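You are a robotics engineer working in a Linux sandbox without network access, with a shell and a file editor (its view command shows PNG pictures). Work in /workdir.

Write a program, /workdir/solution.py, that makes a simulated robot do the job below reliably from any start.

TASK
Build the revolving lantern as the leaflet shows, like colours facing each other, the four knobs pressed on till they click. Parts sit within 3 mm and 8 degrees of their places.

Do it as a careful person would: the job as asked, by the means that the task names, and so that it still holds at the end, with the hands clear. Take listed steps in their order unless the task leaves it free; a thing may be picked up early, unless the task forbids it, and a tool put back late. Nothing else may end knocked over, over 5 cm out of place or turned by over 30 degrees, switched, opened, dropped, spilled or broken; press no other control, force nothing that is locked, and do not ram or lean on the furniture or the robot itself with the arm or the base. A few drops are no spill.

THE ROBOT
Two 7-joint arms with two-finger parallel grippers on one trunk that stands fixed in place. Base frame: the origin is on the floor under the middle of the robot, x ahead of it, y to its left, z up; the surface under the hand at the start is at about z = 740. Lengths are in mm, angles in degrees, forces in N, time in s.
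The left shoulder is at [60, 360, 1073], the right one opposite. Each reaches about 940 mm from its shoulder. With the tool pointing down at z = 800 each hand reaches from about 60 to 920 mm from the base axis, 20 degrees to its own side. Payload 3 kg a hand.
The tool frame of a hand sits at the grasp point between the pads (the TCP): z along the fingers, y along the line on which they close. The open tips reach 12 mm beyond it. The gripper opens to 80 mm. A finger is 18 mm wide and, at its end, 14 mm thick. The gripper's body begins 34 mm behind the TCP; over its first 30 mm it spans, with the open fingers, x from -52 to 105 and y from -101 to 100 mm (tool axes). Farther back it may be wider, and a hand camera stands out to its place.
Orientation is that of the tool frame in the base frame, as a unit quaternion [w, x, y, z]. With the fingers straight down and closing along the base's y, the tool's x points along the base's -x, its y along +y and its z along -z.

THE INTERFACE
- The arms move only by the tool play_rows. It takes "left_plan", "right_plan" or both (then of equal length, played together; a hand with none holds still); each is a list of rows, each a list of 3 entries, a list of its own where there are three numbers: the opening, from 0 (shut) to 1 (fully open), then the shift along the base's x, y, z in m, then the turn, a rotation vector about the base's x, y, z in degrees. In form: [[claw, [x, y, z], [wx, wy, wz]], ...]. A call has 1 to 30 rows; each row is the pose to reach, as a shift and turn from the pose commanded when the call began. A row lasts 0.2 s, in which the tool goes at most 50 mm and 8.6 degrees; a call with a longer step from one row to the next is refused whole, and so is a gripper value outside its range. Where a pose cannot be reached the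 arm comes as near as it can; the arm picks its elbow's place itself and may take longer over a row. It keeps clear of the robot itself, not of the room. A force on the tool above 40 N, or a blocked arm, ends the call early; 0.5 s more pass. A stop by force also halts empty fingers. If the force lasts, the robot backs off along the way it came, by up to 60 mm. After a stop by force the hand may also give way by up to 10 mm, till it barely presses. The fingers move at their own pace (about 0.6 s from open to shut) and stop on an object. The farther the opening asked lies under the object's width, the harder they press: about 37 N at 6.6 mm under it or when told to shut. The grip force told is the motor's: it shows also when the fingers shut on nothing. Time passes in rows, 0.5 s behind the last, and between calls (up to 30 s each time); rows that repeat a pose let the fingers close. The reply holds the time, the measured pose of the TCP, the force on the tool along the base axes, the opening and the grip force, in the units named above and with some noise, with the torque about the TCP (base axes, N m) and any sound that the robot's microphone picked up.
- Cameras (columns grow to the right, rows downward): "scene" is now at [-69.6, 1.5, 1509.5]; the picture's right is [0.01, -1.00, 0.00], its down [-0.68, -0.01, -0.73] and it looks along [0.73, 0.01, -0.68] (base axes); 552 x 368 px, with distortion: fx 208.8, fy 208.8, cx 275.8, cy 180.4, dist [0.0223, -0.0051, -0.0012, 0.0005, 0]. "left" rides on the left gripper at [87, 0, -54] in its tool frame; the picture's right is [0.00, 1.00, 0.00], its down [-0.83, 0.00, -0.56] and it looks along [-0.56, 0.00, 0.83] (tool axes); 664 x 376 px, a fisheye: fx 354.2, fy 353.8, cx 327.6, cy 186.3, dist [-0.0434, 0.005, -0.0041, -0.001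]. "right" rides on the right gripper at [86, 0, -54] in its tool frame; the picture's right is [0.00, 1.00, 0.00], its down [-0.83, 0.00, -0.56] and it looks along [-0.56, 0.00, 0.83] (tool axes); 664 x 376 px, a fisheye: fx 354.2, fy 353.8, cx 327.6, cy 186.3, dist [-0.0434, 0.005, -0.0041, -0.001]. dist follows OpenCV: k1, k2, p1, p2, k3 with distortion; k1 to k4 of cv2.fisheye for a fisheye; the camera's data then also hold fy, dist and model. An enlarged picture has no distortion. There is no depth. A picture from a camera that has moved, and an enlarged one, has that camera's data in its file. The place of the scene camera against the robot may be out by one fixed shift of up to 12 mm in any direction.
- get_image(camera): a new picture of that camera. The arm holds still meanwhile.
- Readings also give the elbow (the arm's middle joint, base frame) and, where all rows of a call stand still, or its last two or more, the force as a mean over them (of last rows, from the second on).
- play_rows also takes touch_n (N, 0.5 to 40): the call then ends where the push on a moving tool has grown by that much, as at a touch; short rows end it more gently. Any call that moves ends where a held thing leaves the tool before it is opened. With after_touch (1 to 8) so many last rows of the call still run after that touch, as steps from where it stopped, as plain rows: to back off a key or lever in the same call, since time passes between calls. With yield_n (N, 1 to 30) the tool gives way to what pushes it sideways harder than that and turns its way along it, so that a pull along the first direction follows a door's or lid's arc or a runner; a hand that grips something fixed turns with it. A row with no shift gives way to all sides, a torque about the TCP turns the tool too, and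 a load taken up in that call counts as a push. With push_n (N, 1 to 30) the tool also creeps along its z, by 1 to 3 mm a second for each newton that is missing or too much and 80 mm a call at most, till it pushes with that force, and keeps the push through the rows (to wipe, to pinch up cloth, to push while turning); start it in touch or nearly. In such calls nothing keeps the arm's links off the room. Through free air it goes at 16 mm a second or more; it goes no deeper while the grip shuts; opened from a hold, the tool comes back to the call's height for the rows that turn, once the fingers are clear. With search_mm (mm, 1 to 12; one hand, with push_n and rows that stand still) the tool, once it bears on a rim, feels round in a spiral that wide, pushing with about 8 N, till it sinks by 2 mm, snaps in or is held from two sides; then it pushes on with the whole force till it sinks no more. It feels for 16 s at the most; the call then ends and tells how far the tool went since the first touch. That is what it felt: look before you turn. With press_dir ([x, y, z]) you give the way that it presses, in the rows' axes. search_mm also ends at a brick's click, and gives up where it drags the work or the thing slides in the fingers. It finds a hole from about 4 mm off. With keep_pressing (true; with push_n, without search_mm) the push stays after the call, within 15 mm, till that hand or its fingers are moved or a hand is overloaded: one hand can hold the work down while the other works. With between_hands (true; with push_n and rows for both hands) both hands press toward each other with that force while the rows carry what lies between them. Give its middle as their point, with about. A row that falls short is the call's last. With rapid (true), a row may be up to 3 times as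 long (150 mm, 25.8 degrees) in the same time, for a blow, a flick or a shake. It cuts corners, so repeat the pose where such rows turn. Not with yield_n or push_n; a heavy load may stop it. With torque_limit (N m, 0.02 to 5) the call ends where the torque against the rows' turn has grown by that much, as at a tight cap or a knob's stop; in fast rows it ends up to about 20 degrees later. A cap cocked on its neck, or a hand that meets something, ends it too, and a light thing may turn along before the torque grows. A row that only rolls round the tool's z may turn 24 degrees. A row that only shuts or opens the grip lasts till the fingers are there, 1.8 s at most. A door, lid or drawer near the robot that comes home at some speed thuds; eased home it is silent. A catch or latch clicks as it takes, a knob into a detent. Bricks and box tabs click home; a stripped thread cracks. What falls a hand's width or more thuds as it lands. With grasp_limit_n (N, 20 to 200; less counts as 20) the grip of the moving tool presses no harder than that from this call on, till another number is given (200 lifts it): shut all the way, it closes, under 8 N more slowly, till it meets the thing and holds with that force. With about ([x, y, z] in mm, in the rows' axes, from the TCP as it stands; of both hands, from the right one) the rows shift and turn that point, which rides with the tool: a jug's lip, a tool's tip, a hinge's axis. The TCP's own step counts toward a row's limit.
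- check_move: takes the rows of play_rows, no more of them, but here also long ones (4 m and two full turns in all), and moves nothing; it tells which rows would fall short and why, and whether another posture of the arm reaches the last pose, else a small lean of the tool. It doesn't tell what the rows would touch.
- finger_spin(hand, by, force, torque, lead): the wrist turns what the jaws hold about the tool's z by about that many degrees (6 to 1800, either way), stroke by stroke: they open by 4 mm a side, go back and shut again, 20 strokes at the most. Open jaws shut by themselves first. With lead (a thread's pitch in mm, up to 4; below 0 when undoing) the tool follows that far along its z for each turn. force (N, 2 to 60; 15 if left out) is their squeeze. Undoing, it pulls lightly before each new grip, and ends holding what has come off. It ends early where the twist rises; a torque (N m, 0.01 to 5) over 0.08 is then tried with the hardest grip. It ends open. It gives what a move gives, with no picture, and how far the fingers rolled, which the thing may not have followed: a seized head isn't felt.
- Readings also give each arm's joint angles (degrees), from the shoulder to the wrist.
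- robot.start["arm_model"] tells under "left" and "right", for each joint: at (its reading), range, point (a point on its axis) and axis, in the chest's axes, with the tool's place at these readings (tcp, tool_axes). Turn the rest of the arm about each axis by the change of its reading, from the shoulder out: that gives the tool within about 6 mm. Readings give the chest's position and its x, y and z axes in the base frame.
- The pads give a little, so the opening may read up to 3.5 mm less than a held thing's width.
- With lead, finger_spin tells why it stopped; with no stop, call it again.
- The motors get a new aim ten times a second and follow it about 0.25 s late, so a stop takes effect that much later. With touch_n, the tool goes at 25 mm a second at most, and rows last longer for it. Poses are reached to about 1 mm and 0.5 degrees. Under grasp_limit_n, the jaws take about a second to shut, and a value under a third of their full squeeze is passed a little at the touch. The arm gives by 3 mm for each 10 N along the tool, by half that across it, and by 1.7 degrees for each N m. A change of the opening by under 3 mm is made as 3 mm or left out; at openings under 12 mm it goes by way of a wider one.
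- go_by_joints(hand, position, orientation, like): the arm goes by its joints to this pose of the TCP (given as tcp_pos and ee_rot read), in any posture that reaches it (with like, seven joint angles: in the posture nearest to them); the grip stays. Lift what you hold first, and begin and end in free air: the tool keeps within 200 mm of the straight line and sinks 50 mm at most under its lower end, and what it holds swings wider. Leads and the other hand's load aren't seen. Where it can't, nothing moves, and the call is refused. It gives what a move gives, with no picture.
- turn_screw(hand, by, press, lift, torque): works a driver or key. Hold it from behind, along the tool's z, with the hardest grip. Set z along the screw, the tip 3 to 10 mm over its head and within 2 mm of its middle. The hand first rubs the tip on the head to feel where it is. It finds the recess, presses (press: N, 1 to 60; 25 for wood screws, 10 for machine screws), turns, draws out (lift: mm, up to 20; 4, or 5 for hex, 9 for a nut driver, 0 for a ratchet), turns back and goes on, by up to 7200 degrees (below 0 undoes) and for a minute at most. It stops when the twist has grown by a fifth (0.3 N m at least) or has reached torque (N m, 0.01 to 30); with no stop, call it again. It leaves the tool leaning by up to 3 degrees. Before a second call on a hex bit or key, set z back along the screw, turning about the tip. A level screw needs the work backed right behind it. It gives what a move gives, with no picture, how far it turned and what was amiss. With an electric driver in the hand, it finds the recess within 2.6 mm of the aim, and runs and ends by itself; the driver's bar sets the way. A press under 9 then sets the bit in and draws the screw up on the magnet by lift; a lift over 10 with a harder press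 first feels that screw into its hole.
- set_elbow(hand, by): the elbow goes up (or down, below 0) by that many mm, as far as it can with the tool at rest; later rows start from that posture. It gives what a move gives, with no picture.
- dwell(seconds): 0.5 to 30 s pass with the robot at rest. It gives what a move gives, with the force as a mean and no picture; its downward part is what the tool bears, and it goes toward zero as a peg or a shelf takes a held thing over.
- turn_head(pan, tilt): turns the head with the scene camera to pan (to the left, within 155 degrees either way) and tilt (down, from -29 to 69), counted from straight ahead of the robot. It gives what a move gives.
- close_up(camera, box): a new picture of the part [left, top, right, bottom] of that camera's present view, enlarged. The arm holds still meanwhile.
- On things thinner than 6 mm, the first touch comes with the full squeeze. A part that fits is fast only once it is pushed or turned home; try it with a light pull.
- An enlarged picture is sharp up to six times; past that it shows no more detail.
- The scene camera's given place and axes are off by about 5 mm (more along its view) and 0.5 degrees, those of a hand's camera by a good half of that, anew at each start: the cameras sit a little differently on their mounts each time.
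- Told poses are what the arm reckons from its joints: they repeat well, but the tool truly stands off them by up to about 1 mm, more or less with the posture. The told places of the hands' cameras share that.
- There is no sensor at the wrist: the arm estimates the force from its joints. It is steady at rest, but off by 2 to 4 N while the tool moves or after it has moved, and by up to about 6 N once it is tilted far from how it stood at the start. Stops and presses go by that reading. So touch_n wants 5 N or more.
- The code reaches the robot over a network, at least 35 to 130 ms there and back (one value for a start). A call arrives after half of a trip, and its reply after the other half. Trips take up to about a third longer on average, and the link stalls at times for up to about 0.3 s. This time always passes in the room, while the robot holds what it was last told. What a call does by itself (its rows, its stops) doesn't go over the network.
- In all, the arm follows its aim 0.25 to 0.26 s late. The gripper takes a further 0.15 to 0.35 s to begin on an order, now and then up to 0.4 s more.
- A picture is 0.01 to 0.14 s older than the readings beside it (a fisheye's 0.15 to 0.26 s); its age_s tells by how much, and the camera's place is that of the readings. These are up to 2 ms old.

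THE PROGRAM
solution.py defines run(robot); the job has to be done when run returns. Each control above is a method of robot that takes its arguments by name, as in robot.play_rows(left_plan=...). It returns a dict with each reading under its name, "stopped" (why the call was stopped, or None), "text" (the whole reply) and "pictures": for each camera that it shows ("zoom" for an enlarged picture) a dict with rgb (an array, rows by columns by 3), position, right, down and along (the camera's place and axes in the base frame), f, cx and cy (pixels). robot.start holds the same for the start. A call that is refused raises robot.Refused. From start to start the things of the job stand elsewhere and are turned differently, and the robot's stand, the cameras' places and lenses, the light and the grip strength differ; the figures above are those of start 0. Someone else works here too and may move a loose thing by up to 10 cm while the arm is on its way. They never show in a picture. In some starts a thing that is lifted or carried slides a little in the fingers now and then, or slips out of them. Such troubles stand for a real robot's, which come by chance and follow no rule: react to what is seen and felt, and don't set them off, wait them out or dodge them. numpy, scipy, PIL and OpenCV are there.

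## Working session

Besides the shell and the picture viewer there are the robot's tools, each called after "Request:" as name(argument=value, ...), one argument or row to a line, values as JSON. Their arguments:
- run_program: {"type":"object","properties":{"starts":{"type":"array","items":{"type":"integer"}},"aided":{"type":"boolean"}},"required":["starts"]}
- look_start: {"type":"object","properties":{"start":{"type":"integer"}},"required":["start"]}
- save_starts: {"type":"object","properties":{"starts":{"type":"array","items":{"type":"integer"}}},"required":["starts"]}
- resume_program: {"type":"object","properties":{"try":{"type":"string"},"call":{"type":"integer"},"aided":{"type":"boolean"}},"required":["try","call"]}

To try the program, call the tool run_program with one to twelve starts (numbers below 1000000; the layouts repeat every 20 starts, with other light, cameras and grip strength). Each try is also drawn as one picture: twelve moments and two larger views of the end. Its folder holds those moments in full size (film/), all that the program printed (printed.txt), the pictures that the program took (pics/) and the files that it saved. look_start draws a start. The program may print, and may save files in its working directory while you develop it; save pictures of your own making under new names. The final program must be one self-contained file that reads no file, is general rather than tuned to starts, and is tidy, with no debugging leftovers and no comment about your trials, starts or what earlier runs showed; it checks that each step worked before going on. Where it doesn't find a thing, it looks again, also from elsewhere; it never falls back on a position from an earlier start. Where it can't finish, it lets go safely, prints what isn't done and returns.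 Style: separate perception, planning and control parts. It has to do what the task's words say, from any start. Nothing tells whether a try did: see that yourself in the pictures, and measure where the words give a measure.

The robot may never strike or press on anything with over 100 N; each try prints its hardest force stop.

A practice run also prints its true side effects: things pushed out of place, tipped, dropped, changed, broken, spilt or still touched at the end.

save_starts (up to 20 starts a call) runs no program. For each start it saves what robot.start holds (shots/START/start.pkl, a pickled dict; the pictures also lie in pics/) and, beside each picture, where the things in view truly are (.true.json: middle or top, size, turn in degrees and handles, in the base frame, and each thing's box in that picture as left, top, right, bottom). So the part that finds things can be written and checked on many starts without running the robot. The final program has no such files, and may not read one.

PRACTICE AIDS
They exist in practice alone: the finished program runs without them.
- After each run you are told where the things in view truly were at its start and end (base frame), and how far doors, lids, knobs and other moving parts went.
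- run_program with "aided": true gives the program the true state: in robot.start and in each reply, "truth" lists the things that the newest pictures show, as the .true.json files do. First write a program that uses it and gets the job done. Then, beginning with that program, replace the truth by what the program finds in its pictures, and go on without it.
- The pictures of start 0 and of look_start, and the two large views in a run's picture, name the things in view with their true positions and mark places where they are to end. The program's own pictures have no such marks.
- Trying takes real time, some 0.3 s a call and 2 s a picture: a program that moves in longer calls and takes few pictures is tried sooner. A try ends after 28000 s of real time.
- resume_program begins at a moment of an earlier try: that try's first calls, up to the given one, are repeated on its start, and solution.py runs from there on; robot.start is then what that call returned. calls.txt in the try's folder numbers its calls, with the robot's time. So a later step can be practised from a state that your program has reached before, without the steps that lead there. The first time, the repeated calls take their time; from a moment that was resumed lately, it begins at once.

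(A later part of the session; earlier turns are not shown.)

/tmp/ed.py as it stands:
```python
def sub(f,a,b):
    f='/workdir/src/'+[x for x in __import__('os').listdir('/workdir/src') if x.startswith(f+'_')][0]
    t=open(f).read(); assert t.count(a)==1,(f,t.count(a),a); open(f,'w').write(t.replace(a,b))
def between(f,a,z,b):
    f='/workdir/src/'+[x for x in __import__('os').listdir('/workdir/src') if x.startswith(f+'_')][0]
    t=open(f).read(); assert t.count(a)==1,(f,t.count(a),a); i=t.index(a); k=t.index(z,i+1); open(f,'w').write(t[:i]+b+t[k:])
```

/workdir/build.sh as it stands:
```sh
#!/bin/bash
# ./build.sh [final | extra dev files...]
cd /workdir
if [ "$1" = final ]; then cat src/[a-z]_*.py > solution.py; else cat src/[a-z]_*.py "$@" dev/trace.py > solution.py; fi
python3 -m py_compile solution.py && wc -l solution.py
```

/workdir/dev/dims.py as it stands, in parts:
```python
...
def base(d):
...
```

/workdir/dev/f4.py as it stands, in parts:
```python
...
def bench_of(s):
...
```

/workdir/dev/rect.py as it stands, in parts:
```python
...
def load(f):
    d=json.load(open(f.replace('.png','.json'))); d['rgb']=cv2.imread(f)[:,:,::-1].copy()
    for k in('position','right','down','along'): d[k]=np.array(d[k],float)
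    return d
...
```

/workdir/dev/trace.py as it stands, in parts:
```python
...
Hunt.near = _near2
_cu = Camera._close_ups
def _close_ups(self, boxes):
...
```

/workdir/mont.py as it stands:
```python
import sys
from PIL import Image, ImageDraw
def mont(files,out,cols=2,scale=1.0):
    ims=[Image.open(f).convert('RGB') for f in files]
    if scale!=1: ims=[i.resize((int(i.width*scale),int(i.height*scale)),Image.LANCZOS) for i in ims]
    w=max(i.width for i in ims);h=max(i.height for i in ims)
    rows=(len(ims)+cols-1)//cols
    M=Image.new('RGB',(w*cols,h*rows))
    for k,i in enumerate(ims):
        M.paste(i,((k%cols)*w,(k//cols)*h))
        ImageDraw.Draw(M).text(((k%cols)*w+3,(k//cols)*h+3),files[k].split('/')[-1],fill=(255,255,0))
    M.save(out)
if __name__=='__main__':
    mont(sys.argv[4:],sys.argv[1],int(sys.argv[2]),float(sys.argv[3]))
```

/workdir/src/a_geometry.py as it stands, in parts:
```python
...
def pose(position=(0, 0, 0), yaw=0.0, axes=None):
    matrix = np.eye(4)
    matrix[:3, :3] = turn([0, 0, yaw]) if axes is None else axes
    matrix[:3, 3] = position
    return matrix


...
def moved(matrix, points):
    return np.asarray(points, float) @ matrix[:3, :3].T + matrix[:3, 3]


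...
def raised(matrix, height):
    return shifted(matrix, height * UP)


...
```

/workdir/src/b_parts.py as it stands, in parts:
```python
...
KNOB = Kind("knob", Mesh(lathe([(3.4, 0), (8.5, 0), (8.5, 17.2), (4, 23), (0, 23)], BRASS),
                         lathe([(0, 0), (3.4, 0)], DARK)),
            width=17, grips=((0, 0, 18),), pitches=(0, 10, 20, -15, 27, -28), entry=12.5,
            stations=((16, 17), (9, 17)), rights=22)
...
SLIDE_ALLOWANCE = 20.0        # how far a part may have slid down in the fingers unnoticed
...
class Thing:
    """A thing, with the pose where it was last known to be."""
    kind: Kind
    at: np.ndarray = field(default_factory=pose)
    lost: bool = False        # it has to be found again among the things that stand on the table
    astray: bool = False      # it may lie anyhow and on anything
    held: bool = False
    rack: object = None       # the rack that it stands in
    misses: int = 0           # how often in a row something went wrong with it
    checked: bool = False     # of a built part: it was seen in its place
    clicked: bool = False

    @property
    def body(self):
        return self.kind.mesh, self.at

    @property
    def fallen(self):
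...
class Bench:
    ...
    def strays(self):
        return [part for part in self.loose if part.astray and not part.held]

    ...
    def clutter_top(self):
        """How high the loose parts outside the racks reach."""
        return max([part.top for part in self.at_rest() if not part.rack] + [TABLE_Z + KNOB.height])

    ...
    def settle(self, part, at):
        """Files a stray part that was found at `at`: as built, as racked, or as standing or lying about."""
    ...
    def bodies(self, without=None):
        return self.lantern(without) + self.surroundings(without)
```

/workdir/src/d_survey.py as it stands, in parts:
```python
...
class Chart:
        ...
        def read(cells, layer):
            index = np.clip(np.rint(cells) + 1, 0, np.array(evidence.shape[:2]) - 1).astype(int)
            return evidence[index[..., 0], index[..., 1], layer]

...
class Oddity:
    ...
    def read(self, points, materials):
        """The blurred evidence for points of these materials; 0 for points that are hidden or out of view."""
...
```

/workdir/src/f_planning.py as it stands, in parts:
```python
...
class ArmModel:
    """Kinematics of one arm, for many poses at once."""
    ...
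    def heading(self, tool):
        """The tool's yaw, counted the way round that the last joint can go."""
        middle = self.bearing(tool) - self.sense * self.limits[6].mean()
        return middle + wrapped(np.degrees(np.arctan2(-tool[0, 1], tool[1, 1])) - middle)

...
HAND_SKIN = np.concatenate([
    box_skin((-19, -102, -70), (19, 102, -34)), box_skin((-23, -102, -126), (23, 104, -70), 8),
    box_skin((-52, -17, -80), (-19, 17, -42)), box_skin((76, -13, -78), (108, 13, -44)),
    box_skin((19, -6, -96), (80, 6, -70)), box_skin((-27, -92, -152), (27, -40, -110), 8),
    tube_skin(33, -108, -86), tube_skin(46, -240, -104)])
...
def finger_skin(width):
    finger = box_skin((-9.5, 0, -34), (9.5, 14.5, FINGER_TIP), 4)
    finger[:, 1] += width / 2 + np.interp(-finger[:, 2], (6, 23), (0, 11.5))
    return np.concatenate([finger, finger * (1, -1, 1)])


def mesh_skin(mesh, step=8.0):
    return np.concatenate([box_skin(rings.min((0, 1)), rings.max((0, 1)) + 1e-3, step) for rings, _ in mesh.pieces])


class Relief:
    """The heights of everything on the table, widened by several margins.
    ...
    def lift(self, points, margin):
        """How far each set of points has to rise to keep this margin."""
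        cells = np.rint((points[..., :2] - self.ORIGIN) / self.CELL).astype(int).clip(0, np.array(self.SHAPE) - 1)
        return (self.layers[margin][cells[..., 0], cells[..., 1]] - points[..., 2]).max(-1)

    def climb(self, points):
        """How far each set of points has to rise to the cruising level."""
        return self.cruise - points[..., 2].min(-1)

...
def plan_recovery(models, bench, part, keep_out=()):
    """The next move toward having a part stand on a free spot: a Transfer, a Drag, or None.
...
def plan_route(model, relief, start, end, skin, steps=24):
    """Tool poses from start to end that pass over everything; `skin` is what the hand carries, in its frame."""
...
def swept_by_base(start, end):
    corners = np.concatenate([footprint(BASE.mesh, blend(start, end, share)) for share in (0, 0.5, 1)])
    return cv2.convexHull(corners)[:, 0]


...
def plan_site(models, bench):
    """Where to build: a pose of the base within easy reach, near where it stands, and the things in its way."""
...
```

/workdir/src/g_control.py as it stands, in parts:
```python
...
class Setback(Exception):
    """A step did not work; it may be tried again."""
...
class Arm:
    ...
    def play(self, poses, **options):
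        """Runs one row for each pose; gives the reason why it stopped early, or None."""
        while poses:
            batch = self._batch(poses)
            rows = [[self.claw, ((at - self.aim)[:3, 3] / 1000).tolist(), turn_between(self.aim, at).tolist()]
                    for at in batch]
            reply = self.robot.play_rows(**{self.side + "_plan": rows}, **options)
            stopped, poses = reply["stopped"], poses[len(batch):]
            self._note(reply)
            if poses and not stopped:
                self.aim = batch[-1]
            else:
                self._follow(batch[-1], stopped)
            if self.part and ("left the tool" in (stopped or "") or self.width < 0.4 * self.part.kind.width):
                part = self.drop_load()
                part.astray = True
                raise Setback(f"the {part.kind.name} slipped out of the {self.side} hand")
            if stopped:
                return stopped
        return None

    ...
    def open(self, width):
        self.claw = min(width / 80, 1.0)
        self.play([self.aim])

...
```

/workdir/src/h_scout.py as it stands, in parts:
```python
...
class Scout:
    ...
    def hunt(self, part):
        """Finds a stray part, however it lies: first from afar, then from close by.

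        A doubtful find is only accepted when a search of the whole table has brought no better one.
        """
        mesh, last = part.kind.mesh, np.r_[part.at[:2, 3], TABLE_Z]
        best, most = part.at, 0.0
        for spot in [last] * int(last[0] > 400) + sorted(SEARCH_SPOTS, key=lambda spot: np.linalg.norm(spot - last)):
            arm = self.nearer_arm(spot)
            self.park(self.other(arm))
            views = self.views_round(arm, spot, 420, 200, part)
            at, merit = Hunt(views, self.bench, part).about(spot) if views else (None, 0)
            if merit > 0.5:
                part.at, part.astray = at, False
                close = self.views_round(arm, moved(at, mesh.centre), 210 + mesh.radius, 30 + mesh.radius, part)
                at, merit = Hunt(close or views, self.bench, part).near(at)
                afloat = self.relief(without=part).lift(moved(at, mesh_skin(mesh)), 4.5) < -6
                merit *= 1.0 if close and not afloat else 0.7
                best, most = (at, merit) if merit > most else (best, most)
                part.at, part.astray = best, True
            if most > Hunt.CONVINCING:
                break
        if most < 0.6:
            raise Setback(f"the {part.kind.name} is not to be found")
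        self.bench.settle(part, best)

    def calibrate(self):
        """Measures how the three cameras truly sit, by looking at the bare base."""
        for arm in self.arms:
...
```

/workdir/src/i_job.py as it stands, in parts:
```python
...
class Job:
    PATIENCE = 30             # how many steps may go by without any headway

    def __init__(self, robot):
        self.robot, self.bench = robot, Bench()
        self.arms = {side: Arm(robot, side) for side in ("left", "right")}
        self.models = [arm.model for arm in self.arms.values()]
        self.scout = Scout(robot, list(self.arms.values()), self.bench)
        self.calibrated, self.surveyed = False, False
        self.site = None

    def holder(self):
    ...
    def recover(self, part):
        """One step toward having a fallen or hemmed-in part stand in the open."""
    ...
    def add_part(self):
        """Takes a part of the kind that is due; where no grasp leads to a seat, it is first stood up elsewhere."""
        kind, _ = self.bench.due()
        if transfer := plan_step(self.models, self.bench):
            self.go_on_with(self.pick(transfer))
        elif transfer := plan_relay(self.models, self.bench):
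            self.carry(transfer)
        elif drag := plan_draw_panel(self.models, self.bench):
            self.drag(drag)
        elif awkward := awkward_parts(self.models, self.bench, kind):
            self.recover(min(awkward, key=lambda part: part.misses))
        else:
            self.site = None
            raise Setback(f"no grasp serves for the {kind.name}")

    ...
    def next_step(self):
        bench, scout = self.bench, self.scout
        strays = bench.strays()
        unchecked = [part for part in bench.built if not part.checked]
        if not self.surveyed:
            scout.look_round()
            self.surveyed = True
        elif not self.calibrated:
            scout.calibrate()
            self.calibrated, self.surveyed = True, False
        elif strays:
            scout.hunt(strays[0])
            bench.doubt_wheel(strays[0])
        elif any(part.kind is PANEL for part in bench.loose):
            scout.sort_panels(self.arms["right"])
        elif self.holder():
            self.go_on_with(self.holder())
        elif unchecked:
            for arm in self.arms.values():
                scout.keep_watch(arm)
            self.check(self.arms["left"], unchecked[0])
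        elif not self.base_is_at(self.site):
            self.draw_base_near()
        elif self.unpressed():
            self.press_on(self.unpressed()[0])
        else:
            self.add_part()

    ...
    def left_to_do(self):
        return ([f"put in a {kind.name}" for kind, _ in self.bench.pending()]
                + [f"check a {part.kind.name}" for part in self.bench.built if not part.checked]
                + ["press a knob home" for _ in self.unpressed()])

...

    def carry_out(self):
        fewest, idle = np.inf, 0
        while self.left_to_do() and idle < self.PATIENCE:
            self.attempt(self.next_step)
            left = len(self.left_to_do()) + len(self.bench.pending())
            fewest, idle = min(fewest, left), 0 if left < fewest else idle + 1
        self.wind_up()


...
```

View /workdir/runs/039_start118/film.png

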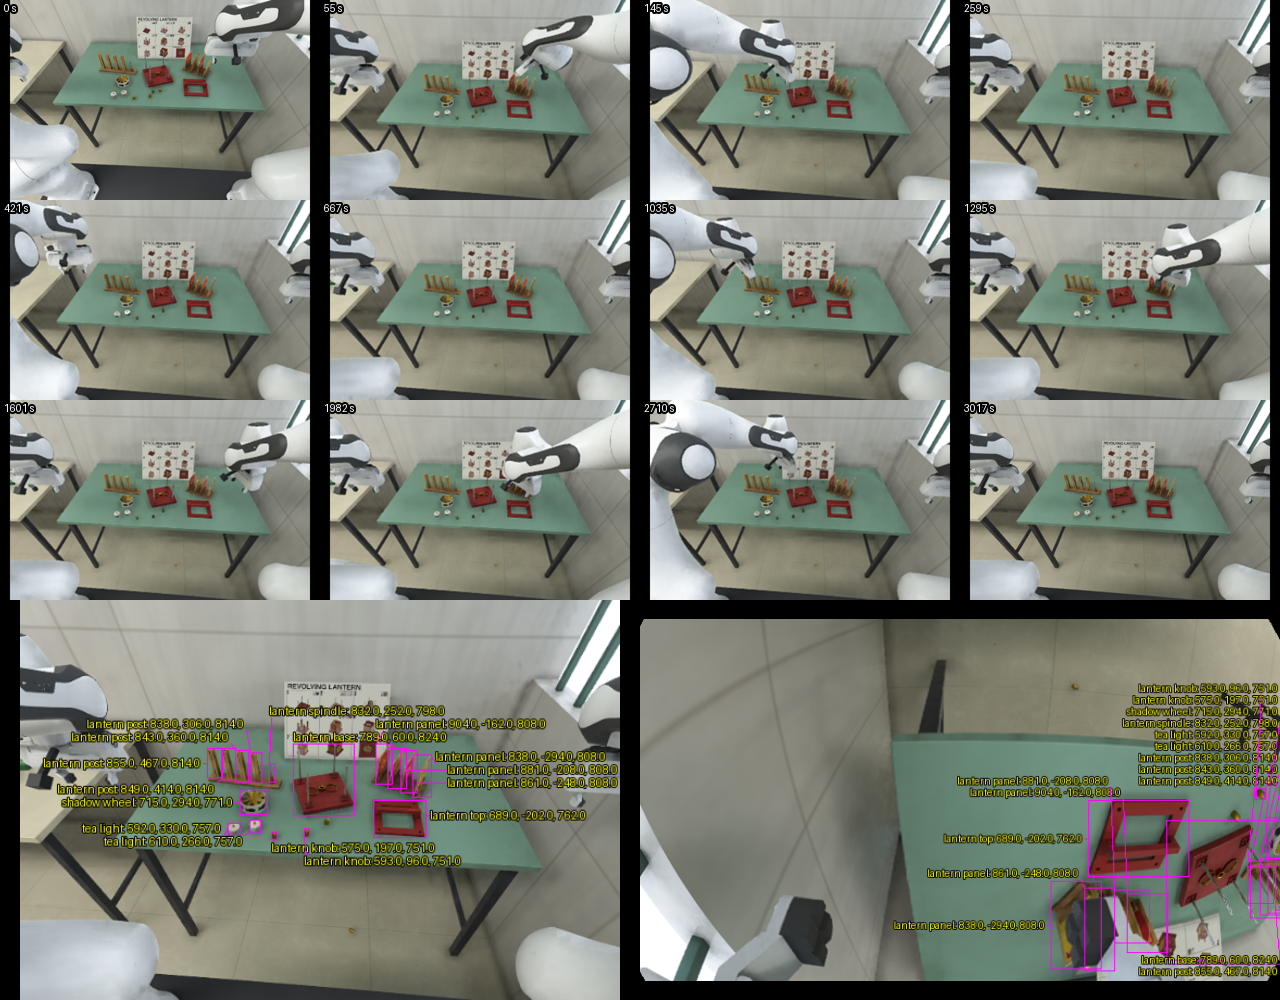

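```bash
cd /workdir && cat > solution.py <<'E'
def run(robot):
    print(robot.start["text"][:1500])
E
for f in 048 052; do python3 -c "
import json;d=json.load(open('runs/039_start118/pics/${f}_zoom.json'));print({k:d[k] for k in d if k in ('position','along')})"; done; python3 mont.py /tmp/m.png 3 0.6 runs/039_start118/pics/048_zoom.png runs/039_start118/pics/052_zoom.png runs/039_start118/pics/065_zoom.png
```

```text
{'position': [550.2, 102.2, 982.9], 'along': [0.5423, -0.1459, -0.8274]}
{'position': [549.4, 103.1, 850.3], 'along': [0.5421, -0.1453, -0.8276]}
```

Request:
resume_program(
  try="039_start118",
  call=48,
)

```text
start 118: the program ran to its end; ended at 97 s after 0 calls; force stops 0; side effects: moon knob4 on the floor; picture: runs/040_start118/film.png
truly, at the start (base frame, mm): lantern base middle [789.0, 60.0, 824.0], turned -71.0 degrees; lantern post middle [855.0, 467.0, 814.0], turned -96.0 degrees; lantern panel middle [904.0, -162.0, 808.0], turned -27.0 degrees; lantern post middle [849.0, 414.0, 814.0], turned -96.0 degrees; lantern panel middle [881.0, -208.0, 808.0], turned -27.0 degrees; lantern post middle [843.0, 360.0, 814.0], turned -96.0 degrees; lantern panel middle [861.0, -248.0, 808.0], turned -27.0 degrees; lantern post middle [838.0, 306.0, 814.0], turned -96.0 degrees; lantern panel middle [838.0, -294.0, 808.0], turned -27.0 degrees; tea light middle [610.0, 266.0, 757.0], turned -104.0 degrees; tea light middle [592.0, 330.0, 757.0], turned -112.0 degrees; lantern spindle middle [832.0, 252.0, 798.0], turned -96.0 degrees; shadow wheel middle [715.0, 294.0, 771.0], turned -58.0 degrees; lantern top middle [689.0, -202.0, 762.0], turned -90.0 degrees; lantern knob middle [575.0, 197.0, 751.0],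 turned -104.0 degrees; lantern knob middle [594.0, 98.0, 751.0], turned -90.0 degrees
truly, at the end (base frame, mm): lantern base middle [789.0, 60.0, 824.0], turned -71.0 degrees; lantern post middle [855.0, 467.0, 814.0], turned -96.0 degrees; lantern panel middle [904.0, -162.0, 808.0], turned -27.0 degrees; lantern post middle [849.0, 414.0, 814.0], turned -96.0 degrees; lantern panel middle [881.0, -208.0, 808.0], turned -27.0 degrees; lantern post middle [843.0, 360.0, 814.0], turned -96.0 degrees; lantern panel middle [861.0, -248.0, 808.0], turned -27.0 degrees; lantern post middle [838.0, 306.0, 814.0], turned -96.0 degrees; lantern panel middle [838.0, -294.0, 808.0], turned -27.0 degrees; tea light middle [610.0, 266.0, 757.0], turned -104.0 degrees; tea light middle [592.0, 330.0, 757.0], turned -112.0 degrees; lantern spindle middle [832.0, 252.0, 798.0], turned -96.0 degrees; shadow wheel middle [715.0, 294.0, 771.0], turned -58.0 degrees; lantern top middle [689.0, -202.0, 762.0], turned -90.0 degrees; lantern knob middle [575.0, 197.0, 751.0], turned -104.0 degrees; lantern knob middle [593.0, 96.0, 751.0], turned -88.0 degrees
time_s: 97.1
left_tcp_pos: [638.1, 156.6, 928.0]
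left_ee_rot: [0.001, 0.033, 0.999, 0.0]
left_force: [0.1, 2.6, -0.8]
left_wrist_torque: [-0.21, -0.05, -0.11]
left_grip_width: 0.0
left_gripper_force: 23.3
left_joint angles: [4.8, 21.5, 15.5, 112.7, -7.7, 46.7, 20.7]
left_elbow: [247.0, 321.9, 1337.8]
right_tcp_pos: [632.9, -162.2, 1082.3]
right_ee_rot: [0.244, -0.444, 0.853, 0.126]
right_force: [1.0, 0.1, 0.4]
right_wrist_torque: [0.09, 0.16, -0.17]
right_grip_width: 80.0
right_gripper_force: 0.0
right_joint angles: [22.9, 0.0, -6.3, 124.8, 35.4, 34.4, -64.3]
right_elbow: [138.9, -335.9, 1389.0]
left joints allow a turn about the tool's z of: [260.0, -110.0]
chest position: [0.1, -0.0, 1073.1]
chest axes: [[1.0, 0.0, 0.0001], [0.0, 1.0, 0.0], [-0.0001, 0.0, 1.0]]
head pan, tilt: [4.1, 42.1]
heard: thud, thud, thud, thud
```

```bash
cd /workdir && cp keep/final_039.py solution.py
```

```text
(no output)
```

```bash
cd /workdir && cat dev/f4.py | head -70; sed -n 312,425p src/f_planning.py
```

```text
exec(open('/workdir/dev/common.py').read())
class R_:
    def __init__(s,st): s.start=st
def bench_of(s):
    b=Bench(); T=truth(s); get=lambda k:[at for kk,at in T if kk is k]
    b.base.at=pose(get(BASE)[0][:3,3],wrapped(yaw_of(get(BASE)[0]),180))
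    P=np.array([a[:3,3] for a in get(POST)]); yaw=wrapped(yaw_of(get(POST)[0]),90)
    sp=get(SPINDLE)[0][:3,3] if get(SPINDLE) else None
    d=P[np.argmax(P[:,1])]-P[np.argmin(P[:,1])]; yaw=np.degrees(np.arctan2(-d[0],d[1]))
    c=P.mean(0)-turn([0,0,yaw])@[0,27,0]; b.relocate(b.fixtures[0],pose((*c[:2],740),yaw))
    P=np.array([a[:3,3] for a in get(RED_PANEL)]); b.relocate(b.fixtures[1],pose((*P.mean(0)[:2],740),yaw_of(get(RED_PANEL)[0])))
    b.fixtures[2].at=pose((960,20,740))
    for k in (TOP,WHEEL,LIGHT,KNOB):
        A=get(k)
        for i,p in enumerate([p for p in b.loose if p.kind is k]): p.at=A[i] if i<len(A) else pose((575,-40-60*(i-2),740))
    for i,p in enumerate([p for p in b.loose if p.kind is PANEL]): p.kind=(RED_PANEL,YELLOW_PANEL)[(i+s)%2]
    return b
def simulate(s,steps=range(17)):
    st=pickle.load(open(f'shots/{s}/start.pkl','rb')); b=bench_of(s); M=[ArmModel(st,k) for k in('left','right')]
    t0=time.time(); was=b.base.at; site,way=plan_site(M,b); t0=time.time()-t0
    sl=(plan_slide(M,b.imagine(gone=way),site) or [0]*3)[2]*(distance(was,site)>1); b.base.at=site
    for t in way: t.at=next(free_spots(b,t,[swept_by_base(was,site)],t.at[:2,3]))
    out=f'{s:2d} {t0:.0f}s ({was[0,3]:.0f},{was[1,3]:.0f},{yaw_of(was):.0f})->({site[0,3]:.0f},{site[1,3]:.0f}) w{sl:.0f} '+''.join(t.kind.name[0] for t in way)
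    f=lambda c:' %s%d:%.1f'%(c.side[0],np.degrees(np.arctan2(-c.grip.stance.tool[2,0],-c.grip.stance.tool[2,2])).round(),c.ease)
    for i,(kind,seat) in enumerate(STEPS):
        c=None
        if i in steps:
            c=plan_step(M,b)
            if not c and (r:=plan_relay(M,b)): out+=' relay'+f(r); r.part.at=r.place.part; r.part.rack=None; c=plan_step(M,b)
            if not c and (r:=plan_draw_panel(M,b)): out+=' draw'; r.part.at=shifted(r.part.at,r.shift); c=plan_step(M,b)
            out+=' |'*(i in(2,4,8,12,13))+(f(c) if c else ' XXX')
        b.build(c.part if c else next(p for p in b.loose if p.kind is kind), inverse(b.base.at)@c.place.part if c else seat)
    return out.replace(':0.',':.').replace(':1.0','')
if __name__=='__main__':
    from multiprocessing import Pool
    import functools
    for o in Pool(2).imap(functools.partial(simulate,steps=eval(sys.argv[1])),eval(sys.argv[2]) if len(sys.argv)>2 else range(20)): print(o,flush=True)
    plans = (plan_transfer(models, bench, parts, [likenesses(kind, bench.base.at @ seat)], kind.entry + 12)
             for seat in seats)
    return next(filter(None, plans), None)


def plan_seat(model, bench, kind, hold):
    """The seat, in the base's frame, for a part that is in the hand; None if it is not due or cannot get there."""
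    due, seats = bench.due()
    goals = [likenesses(kind, bench.base.at @ seat) for seat in seats]
    stance = best_place(model, Relief(bench.bodies()), goals, hold, kind.opening, kind.entry + 12, enough=0.0)
    return inverse(bench.base.at) @ stance.part if kind is due and stance.ease > -0.2 else None


def ways_to_stand(kind, spot):
    """Poses from which a part that is let go ends upright on the spot: square ones first, then tipped ones."""
    return [[kind.resting(at @ leaning(tip)) for at in likenesses(kind, spot)]
            for tip in np.unique(np.linspace(0, kind.rights, 3))]


def ways_to_lie(kind, spot):
    middle = pose(-kind.mesh.centre)
    return [kind.resting(spot @ pose(yaw=yaw) @ leaning(90) @ middle) for yaw in range(0, 360, 30)]


def can_grip(models, bench, part, grips):
    relief = Relief(bench.bodies(without=part))
    return any(grip.stance.ease > 0 for model in models for grip in grips(model, relief, part))


def awkward_parts(models, bench, kind):
    """The parts of this kind, outside the racks, that have fallen over or that no hand can take where they stand."""
    return [part for part in bench.at_rest() if part.kind is kind and not part.rack
            and (part.fallen or not can_grip(models, bench, part, upright_grips))]


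def plan_stand(models, bench, part, keep_out=(), tries=12):
    """A transfer that stands a part, upright or fallen, on a free spot near it; or None."""
    grips = righting_grips if part.fallen else upright_grips
    if not can_grip(models, bench, part, grips):
        return None
    spots = itertools.islice(free_spots(bench, part, keep_out, part.at[:2, 3]), tries)
    plans = (plan_transfer(models, bench, [part], ways_to_stand(part.kind, spot), 30, grips) for spot in spots)
    return next(filter(None, plans), None)


def plan_rescue(models, bench, part, keep_out=()):
    """A transfer that lays a fallen part out in the open, in such a way that it can be stood up there; or None."""
    kind = part.kind
    if not can_grip(models, bench, part, rescuing_grips):
        return None
    for spot in itertools.islice(free_spots(bench, part, keep_out, part.at[:2, 3], gap=85), 5):
        laid = [Thing(kind, at) for at in ways_to_lie(kind, spot)]
        goal = [thing.at for thing in laid
                if plan_stand(models, bench.imagine(gone=[part], new=[thing]), thing, tries=2)]
        transfer = goal and plan_transfer(models, bench, [part], [goal], 30, rescuing_grips)
        if transfer:
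            return transfer
    return None


def plan_drag(models, bench, part, shifts, grips):
    """The first of these shifts that sweeps nothing else along and that a hand can follow with a grip; or None."""
    relief, now = Relief(bench.bodies(without=part)), footprint(*part.body)
    others = [footprint(*thing.body) for thing in [bench.base] + bench.fixtures + bench.at_rest()
              if thing not in (part, part.rack)]
    usable = [(model, grip) for model in models for grip in grips(model, relief, part) if grip.stance.ease > 0.1]
    for shift in shifts:
        swept = cv2.convexHull(np.concatenate([now, now + shift[:2]]).astype(np.float32))[:, 0]
        if all(gap_between(swept, other) > min(4, gap_between(now, other) - 1) for other in others):
            for model, grip in sorted(usable, key=lambda pair: -round(pair[1].stance.ease * 2))[:12]:
                if all(best_stance(model, relief, [shifted(part.at, share * shift)], inverse(grip.hold), grip.opening,
                                   40).ease > 0 for share in (0.25, 0.5, 0.75, 1)):
                    return Drag(model.side, part, grip, shift)
    return None


def plan_drag_out(models, bench, part):
    """A drag that brings a fallen part more into the open; a round one is only drawn along its axis."""
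    base, others = footprint(*bench.base.body), [footprint(*body) for body in bench.surroundings(part)]

    def merit(shift):
        outline = footprint(part.kind.mesh, shifted(part.at, shift))
        room = min(gap_between(outline, base), 110) + min(30, *[gap_between(outline, other) for other in others])
        out_of_place = max(outline[:, 0].mean() - 740, 0) + 5 * max(540 - outline[:, 0].min(), 0)
        return room - out_of_place - 0.3 * np.linalg.norm(shift)

    bearings = bearing_of(part.at[:3, 2]) + np.arange(0, 360, 15 if part.kind.period else 180)
    shifts = [moved(pose(yaw=bearing), (length, 0, 0)) for bearing in bearings for length in (30, 60, 100, 150)]
    shifts = [shift for shift in shifts if footprint(*part.body)[:, 0].min() + shift[0] > 500]
    return plan_drag(models, bench, part, sorted(shifts, key=merit, reverse=True), fingertip_grips)


def plan_recovery(models, bench, part, keep_out=()):
    """The next move toward having a part stand on a free spot: a Transfer, a Drag, or None.

    What lies on a rack is not dragged, since the rack would come along.
    """
    on_rack = any(gap_between(footprint(*part.body), footprint(*rack.body)) < -4 for rack in bench.fixtures)
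    lifts = [partial(planner, keep_out=keep_out) for planner in [plan_stand] + [plan_rescue] * part.fallen]
    drags = [plan_drag_out] * (part.fallen and not on_rack)
    planners = drags + lifts if part.misses % 3 == 2 else lifts + drags
    return next(filter(None, (planner(models, bench, part) for planner in planners)), None)


def plan_clearing(models, bench, part, room=130.0):
    """A transfer that takes away a neighbour which keeps the hands from a part, or None."""
    outline = footprint(*part.body)
    gaps = {other: gap_between(footprint(*other.body), outline) for other in bench.at_rest()
            if other is not part and other.kind.stands and not other.fallen}
    neighbours = sorted([other for other in gaps if gaps[other] < room], key=gaps.get)[:4]
    corridor = outline.mean(0) + room * np.array([(1, 0), (0, 1), (-2, 1), (-2, -1), (0, -1)])
    for gone in [[other] for other in neighbours] + [neighbours] * (len(neighbours) > 1):
        if plan_recovery(models, bench.imagine(gone=gone), part):
            for other in gone:
```

```bash
cd /workdir && cat > /tmp/t1.py <<'E'
import sys
exec(open('/workdir/dev/f4.py').read().split("if __name__")[0])
s=18
st=pickle.load(open(f'shots/{s}/start.pkl','rb')); b=bench_of(s); M=[ArmModel(st,k) for k in('left','right')]
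K=[p for p in b.loose if p.kind is KNOB]
K[2].at=pose((633,80,740)); K[3].at=pose((645,10,740))
print([p.at[:2,3] for p in K])
site,way=plan_site(M,b); print(site[:2,3],[(w.kind.name,w.at[:2,3]) for w in way])
for w in way:
    t=plan_recovery(M,b,w,[swept_by_base(b.base.at,site)])
    print(t.side,t.place.part[:3,3],t.place.tool[:3,3],M[0].heading(t.place.tool),M[0].heading(t.grip.stance.tool))
    model=M[t.side=='right']
    w.held=True
    rel=Relief(b.bodies()); rel.cruise=b.clutter_top()+10-SLIDE_ALLOWANCE
    tool=raised(t.grip.stance.tool,30)
    carried=[moved(t.grip.hold,mesh_skin(KNOB.mesh))-d*tool[2,:3] for d in (0,20)]
    skin=np.concatenate([HAND_SKIN,finger_skin(17),*carried])
    tg=t.place.tool; pts=moved(tg,skin); tg=raised(tg,max(rel.climb(pts),rel.lift(pts,6.0),0))
    for at in plan_route(model,rel,tool,tg,skin)[::2]: print(at[:3,3].round(),round(model.heading(at)))
    w.held=False
E
python3 /tmp/t1.py
```

```text
[array([575., 197.]), array([594.,  98.]), array([633.,  80.]), array([645.,  10.])]
[672.  34.] [('knob', array([594.,  98.])), ('knob', array([633.,  80.])), ('knob', array([645.,  10.]))]
left [560. 140. 740.] [560. 140. 758.] 14.999999999999972 15.000000000000028
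[594.  98. 788.] 15
[593. 100. 830.] 15
[590. 103. 832.] 15
[587. 107. 832.] 15
[584. 110. 832.] 15
[581. 114. 832.] 15
[578. 117. 832.] 15
[576. 121. 832.] 15
[573. 124. 832.] 15
[570. 128. 832.] 15
[567. 131. 832.] 15
[564. 135. 832.] 15
[561. 138. 832.] 15
[560. 140. 830.] 15
left [640. 180. 740.] [640. 180. 758.] -1.4210854715202004e-14 15.000000000000028
[633.  80. 788.] 15
[633.  84. 835.] 14
[634.  92. 847.] 13
[634. 101. 860.] 12
[635. 109. 872.] 11
[636. 118. 876.] 9
[636. 126. 876.] 8
[637. 134. 869.] 7
[637. 142. 862.] 6
[638. 151. 855.] 4
[639. 159. 849.] 3
[639. 168. 842.] 2
[640. 176. 835.] 1
[640. 180. 830.] 0
right [540. -20. 740.] [540. -20. 758.] -15.0 -15.0
[645.  10. 788.] -15
[641.   9. 830.] -15
[632.   6. 832.] -15
[623.   4. 832.] -15
[614.   1. 832.] -15
[606.  -1. 832.] -15
[597.  -4. 832.] -15
[588.  -6. 832.] -15
[579.  -9. 832.] -15
[571. -11. 832.] -15
[562. -14. 832.] -15
[553. -16. 832.] -15
[544. -19. 832.] -15
[540. -20. 830.] -15
```

```bash
cd /workdir && cat resume.sh; cat dev/trace.py | head -80; ls shots | tr '\n' ' '
```

```text
#!/bin/bash
# resume.sh RUNPREFIX CALL [python statement(s) using job] : dev build that continues from a checkpoint
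cd /workdir
python3 - "$@" <<'P'
import sys,glob,zlib,base64
d=glob.glob('/workdir/runs/'+sys.argv[1]+'*')[0]; c=int(sys.argv[2])
blob=base64.b64encode(zlib.compress(open(f'{d}/ck{c}.pkl','rb').read(),9)).decode()
body=sys.argv[3] if len(sys.argv)>3 else 'job.carry_out()'
open('/tmp/_resume.py','w').write(f'\ndef run(robot):\n    job = _restore(robot, "{blob}", {c})\n'+''.join('    '+l+'\n' for l in body.split('\n')))
P
./build.sh /tmp/_resume.py


# ---- development trace (never part of the final program) ----
import time as _time, pickle as _pickle, traceback as _tb, os as _os
np.set_printoptions(precision=2, suppress=True, linewidth=220)
_S = {'depth': 0, 'n': 0, 'calls': 0, 'job': None, 'fit': 0}
_LOG = open('log.txt', 'w')
def _v(x, d=1): return '(' + ' '.join(('%.*f' % (d, y)).replace('-0.' + '0' * d, '0') for y in np.ravel(x)) + ')'
def log(*a): print(' ' * _S['depth'] + ' '.join(_v(x) if isinstance(x, np.ndarray) else str(x) for x in a if not (isinstance(x, str) and not x)), file=_LOG, flush=True)
def _p(at): return '[%.1f %.1f %.1f|%.1f t%.1f]' % (*at[:3, 3], yaw_of(at), min(tilt_of(at), 180 - tilt_of(at)))
def _short(x):
    if isinstance(x, Arm): return x.side
    if isinstance(x, Kind): return x.name
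    if isinstance(x, Thing): return x.kind.name + _p(x.at)
    if isinstance(x, Transfer):
        g = x.grip.stance.tool
        return '%s %s pitch %.0f g%s o%.0f ease %.2f/%.2f' % (x.side, _short(x.part), np.degrees(np.arctan2(-g[2, 0], -g[2, 2])), _v(inverse(x.grip.hold)[:3, 3], 0), x.grip.opening, x.grip.stance.ease, x.place.ease)
    if isinstance(x, Drag): return '%s %s %s o%.0f shift %s' % (x.side, _short(x.part), _p(x.grip.stance.tool), x.grip.opening, _v(x.shift))
    if isinstance(x, (np.floating, float)): return '%.0f' % x
    if isinstance(x, np.ndarray) and x.shape == (4, 4): return _p(x)
    if isinstance(x, (int, float, str)): return str(x)
    return ''
def _wrap(cls, name):
    f = getattr(cls, name)
    def g(self, *a, **k):
        log(name, *[_short(x) for x in a]); _S['depth'] += 1
        if cls is Job: _S['job'] = self
        try: return f(self, *a, **k)
        except Setback as e:
            if not getattr(e, 'told', 0): log('SETBACK', e); e.told = 1
            raise
        finally: _S['depth'] -= 1
    setattr(cls, name, g)
for _c in (Job, Scout):
  for _n, _f in list(vars(_c).items()):
    if callable(_f) and _n not in ('other', 'relief', 'look', 'go_to_view', 'choose', 'keep_watch', 'track_lantern', 'carry_out', 'next_step', 'base_is_at', 'lantern_views', 'park', 'locate', 'measure_hold', 'is_seated', 'holder', 'done', 'check', 'line_up', 'let_go', 'free_view', 'go_to', 'nearer_arm', 'free_models', 'unpressed', 'left_to_do', 'attempt', 'close_in', 'take_hold') and not _n.startswith('_') and not _f.__code__.co_flags & 0x20: _wrap(_c, _n)
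class _Pk(_pickle.Pickler):
    def persistent_id(s, o):
        if isinstance(o, _Robot): return 'robot'
        if isinstance(o, Kind): return next(k for k, v in globals().items() if v is o and k.isupper())
        if type(o).__name__ in ('Job', 'Arm', 'ArmModel', 'HandCamera', 'HeadCamera', 'Bench', 'Thing', 'Lookout', 'Watch') or type(o).__module__ == Job.__module__:
            first = id(o) not in s.seen; s.seen[id(o)] = o
            return (type(o).__name__, id(o), dict(vars(o)) if first else None)
class _Un(_pickle.Unpickler):
    def persistent_load(s, p):
        if p == 'robot': return s.robot
        if isinstance(p, str): return globals()[p]
        c = globals()[p[0]]; o = s.seen.setdefault(p[1], c.__new__(c))
        if p[2] is not None: vars(o).update(p[2])
        return o
def _checkpoint(job):
    with open('ck%d.pkl' % (_S['calls'] + _S.get('offset', 0)), 'wb') as f: p = _Pk(f); p.seen = {}; p.dump(job)
    log('== CK', _S['calls'] + _S.get('offset', 0), 'built', len(job.bench.built), 't%.0f' % _S.get('t', 0))
def _restore(robot, blob, offset):
    import io, base64, zlib
    u = _Un(io.BytesIO(zlib.decompress(base64.b64decode(blob)))); u.robot = robot; u.seen = {}
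    _S['offset'] = offset; open('offset', 'w').write(str(offset)); return u.load()
def _ck(name):
    f = getattr(Job, name)
    def g(self, *a, **k): _checkpoint(self); return f(self, *a, **k)
    setattr(Job, name, g)
_ck('next_step')
_fit_pose = fit_pose
def fit_pose(views, mesh, guess, spread, frame=None, others=()):
    f = _fit_pose(views, mesh, guess, spread, frame, others)
    import sys
    who = sys._getframe(1).f_code.co_name
    if who in ('<listcomp>', 'find', '_judge') and sys._getframe(2).f_code.co_name != 'fit_loose' or not guess[:3, 3].any(): return f
    name = next((k.name for k in globals().values() if isinstance(k, Kind) and k.mesh is mesh), 'lantern')
    _S['fit'] += 1
    log('F%d' % _S['fit'], name, [getattr(v, 'n', 0) for v in views], 'sup %.2f' % f.support, 'd', offset_between(guess, f.at), _p(f.at), '|| sd', _v(np.sqrt(np.diag(f.covariance)), 2))
    def enc(m): return next((k for k, v in globals().items() if isinstance(v, Kind) and v.mesh is m), None) or ('HAND' if m is HAND else list(m.pieces))
    _pickle.dump(dict(views=[dict(n=v.n, camera=v.camera, gains=v.gains, blinds=[(enc(m), a) for m, a in v.blinds]) for v in views], mesh=enc(mesh), guess=guess, spread=spread, frame=frame, others=[(enc(m), a) for m, a in others], at=f.at), _S['fits'])
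    _S['fits'].flush()
    return f
_S['fits'] = open('fits.pkl', 'wb')
_near = Hunt.near
def _near2(self, guess):
    at, merit = _near(self, guess)
    _S['fit'] += 1
0 1 10 11 12 13 14 15 16 17 18 19 2 3 4 5 6 7 8 9 
```

```bash
cd /workdir && python3 - <<'E'
exec(open('/tmp/ed.py').read())
sub('b','''    checked: bool = False     # of a built part''','''    searches: int = 0         # how often in a row it was looked for in vain
    checked: bool = False     # of a built part''')
sub('h','''        if most < 0.6:
            raise Setback(f"the {part.kind.name} is not to be found")
        self.bench.settle(part, best)
''','''        if most < 0.6:
            part.searches += 1
            raise Setback(f"the {part.kind.name} is not to be found")
        part.searches = 0
        self.bench.settle(part, best)
''')
sub('i','''    PATIENCE = 30             # how many steps may go by without any headway
''','''    PATIENCE = 30             # how many steps may go by without any headway
    SEARCHES = 2              # how often a stray part is looked for at once, and again when its turn has come
''')
sub('i','''            self.recover(min(awkward, key=lambda part: part.misses))
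''','''            self.recover(min(awkward, key=lambda part: part.misses))
        elif strays := [part for part in self.bench.strays() if part.kind is kind]:
            self.scout.hunt(strays[0])
''')
sub('i','''        strays = bench.strays()
        unchecked''','''        strays = [part for part in bench.strays() if part.searches < self.SEARCHES]
        unchecked''')
sub('i','''    def carry_out(self):
        fewest, idle = np.inf, 0
        while self.left_to_do() and idle < self.PATIENCE:
''','''    def part_is_gone(self):
        return any(part.searches >= 2 * self.SEARCHES for part in self.bench.strays())

    def carry_out(self):
        fewest, idle = np.inf, 0
        while self.left_to_do() and idle < self.PATIENCE and not self.part_is_gone():
''')
E
ls runs/039_start99/pics | grep png | head -70 | tr '\n' ' '; sed -n 36,125p runs/039_start99/calls.txt | sed 's/play_rows/P/;s/close_up/C/;s/ s / /' | tr '\n' ';'
```

```text
000_left.png 000_right.png 000_scene.png 002_scene.png 005_zoom.png 006_zoom.png 011_zoom.png 014_zoom.png 016_zoom.png 019_zoom.png 024_zoom.png 027_zoom.png 029_zoom.png 032_zoom.png 034_zoom.png 035_zoom.png 036_zoom.png 037_zoom.png 041_zoom.png 042_zoom.png 045_zoom.png 049_zoom.png 053_zoom.png 069_zoom.png 073_zoom.png 089_zoom.png 092_zoom.png 110_zoom.png 111_zoom.png 119_zoom.png 120_zoom.png 123_zoom.png 124_zoom.png 128_zoom.png 131_zoom.png 139_zoom.png 140_zoom.png 148_zoom.png 149_zoom.png 153_zoom.png 154_zoom.png 162_zoom.png 163_zoom.png 175_zoom.png 176_zoom.png 178_zoom.png 180_zoom.png 182_zoom.png 186_zoom.png 189_zoom.png 192_zoom.png 197_zoom.png 200_zoom.png 207_zoom.png 208_zoom.png 211_zoom.png 212_zoom.png 219_zoom.png 220_zoom.png 223_zoom.png 226_zoom.png 237_zoom.png 238_zoom.png 242_zoom.png 243_zoom.png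 249_zoom.png 250_zoom.png 256_zoom.png 260_zoom.png 267_zoom.png 36 67.1 P;37 67.2 C;38 72.1 P;39 76.3 P;40 76.4 C;41 77.8 P;42 83.6 P;43 83.6 C;44 85.1 P;45 87.2 P;46 88.5 P;47 90.1 P;48 92.0 P;49 93.1 P;50 98.2 P;51 99.3 P;52 100.9 P;53 106.2 P;54 108.6 P;55 111.0 P;56 111.1 C;57 112.5 P;58 118.3 P;59 118.4 C;60 119.9 P;61 121.9 P;62 123.3 P;63 124.8 P;64 127.3 P;65 128.6 P;66 133.9 P;67 134.8 P;68 136.4 P;69 141.0 P;70 142.9 P;71 142.9 C;72 144.3 P;73 150.1 P;74 150.2 C;75 151.6 P;76 153.7 P;77 155.0 P;78 156.6 P;79 160.1 P;80 162.9 P;81 164.1 P;82 169.1 P;83 170.4 P;84 171.9 P;85 176.9 P;86 179.2 P;87 182.2 P;88 182.3 C;89 182.3 C;90 184.2 P;91 190.8 P;92 192.2 P;93 196.7 P;94 197.9 P;95 200.6 P;96 200.7 C;97 200.7 C;98 206.6 P;99 206.6 C;100 206.7 C;101 214.4 P;102 218.1 P;103 218.2 C;104 219.7 P;105 224.8 P;106 224.9 C;107 226.5 P;108 229.1 P;109 230.7 P;110 232.0 P;111 235.5 P;112 236.6 set_elbow;113 236.6 C;114 236.7 C;115 238.6 P;116 245.8 P;117 247.1 P;118 249.5 P;119 253.8 P;120 257.5 P;121 257.6 C;122 257.6 C;123 264.2 P;124 268.3 P;125 268.3 C;
```

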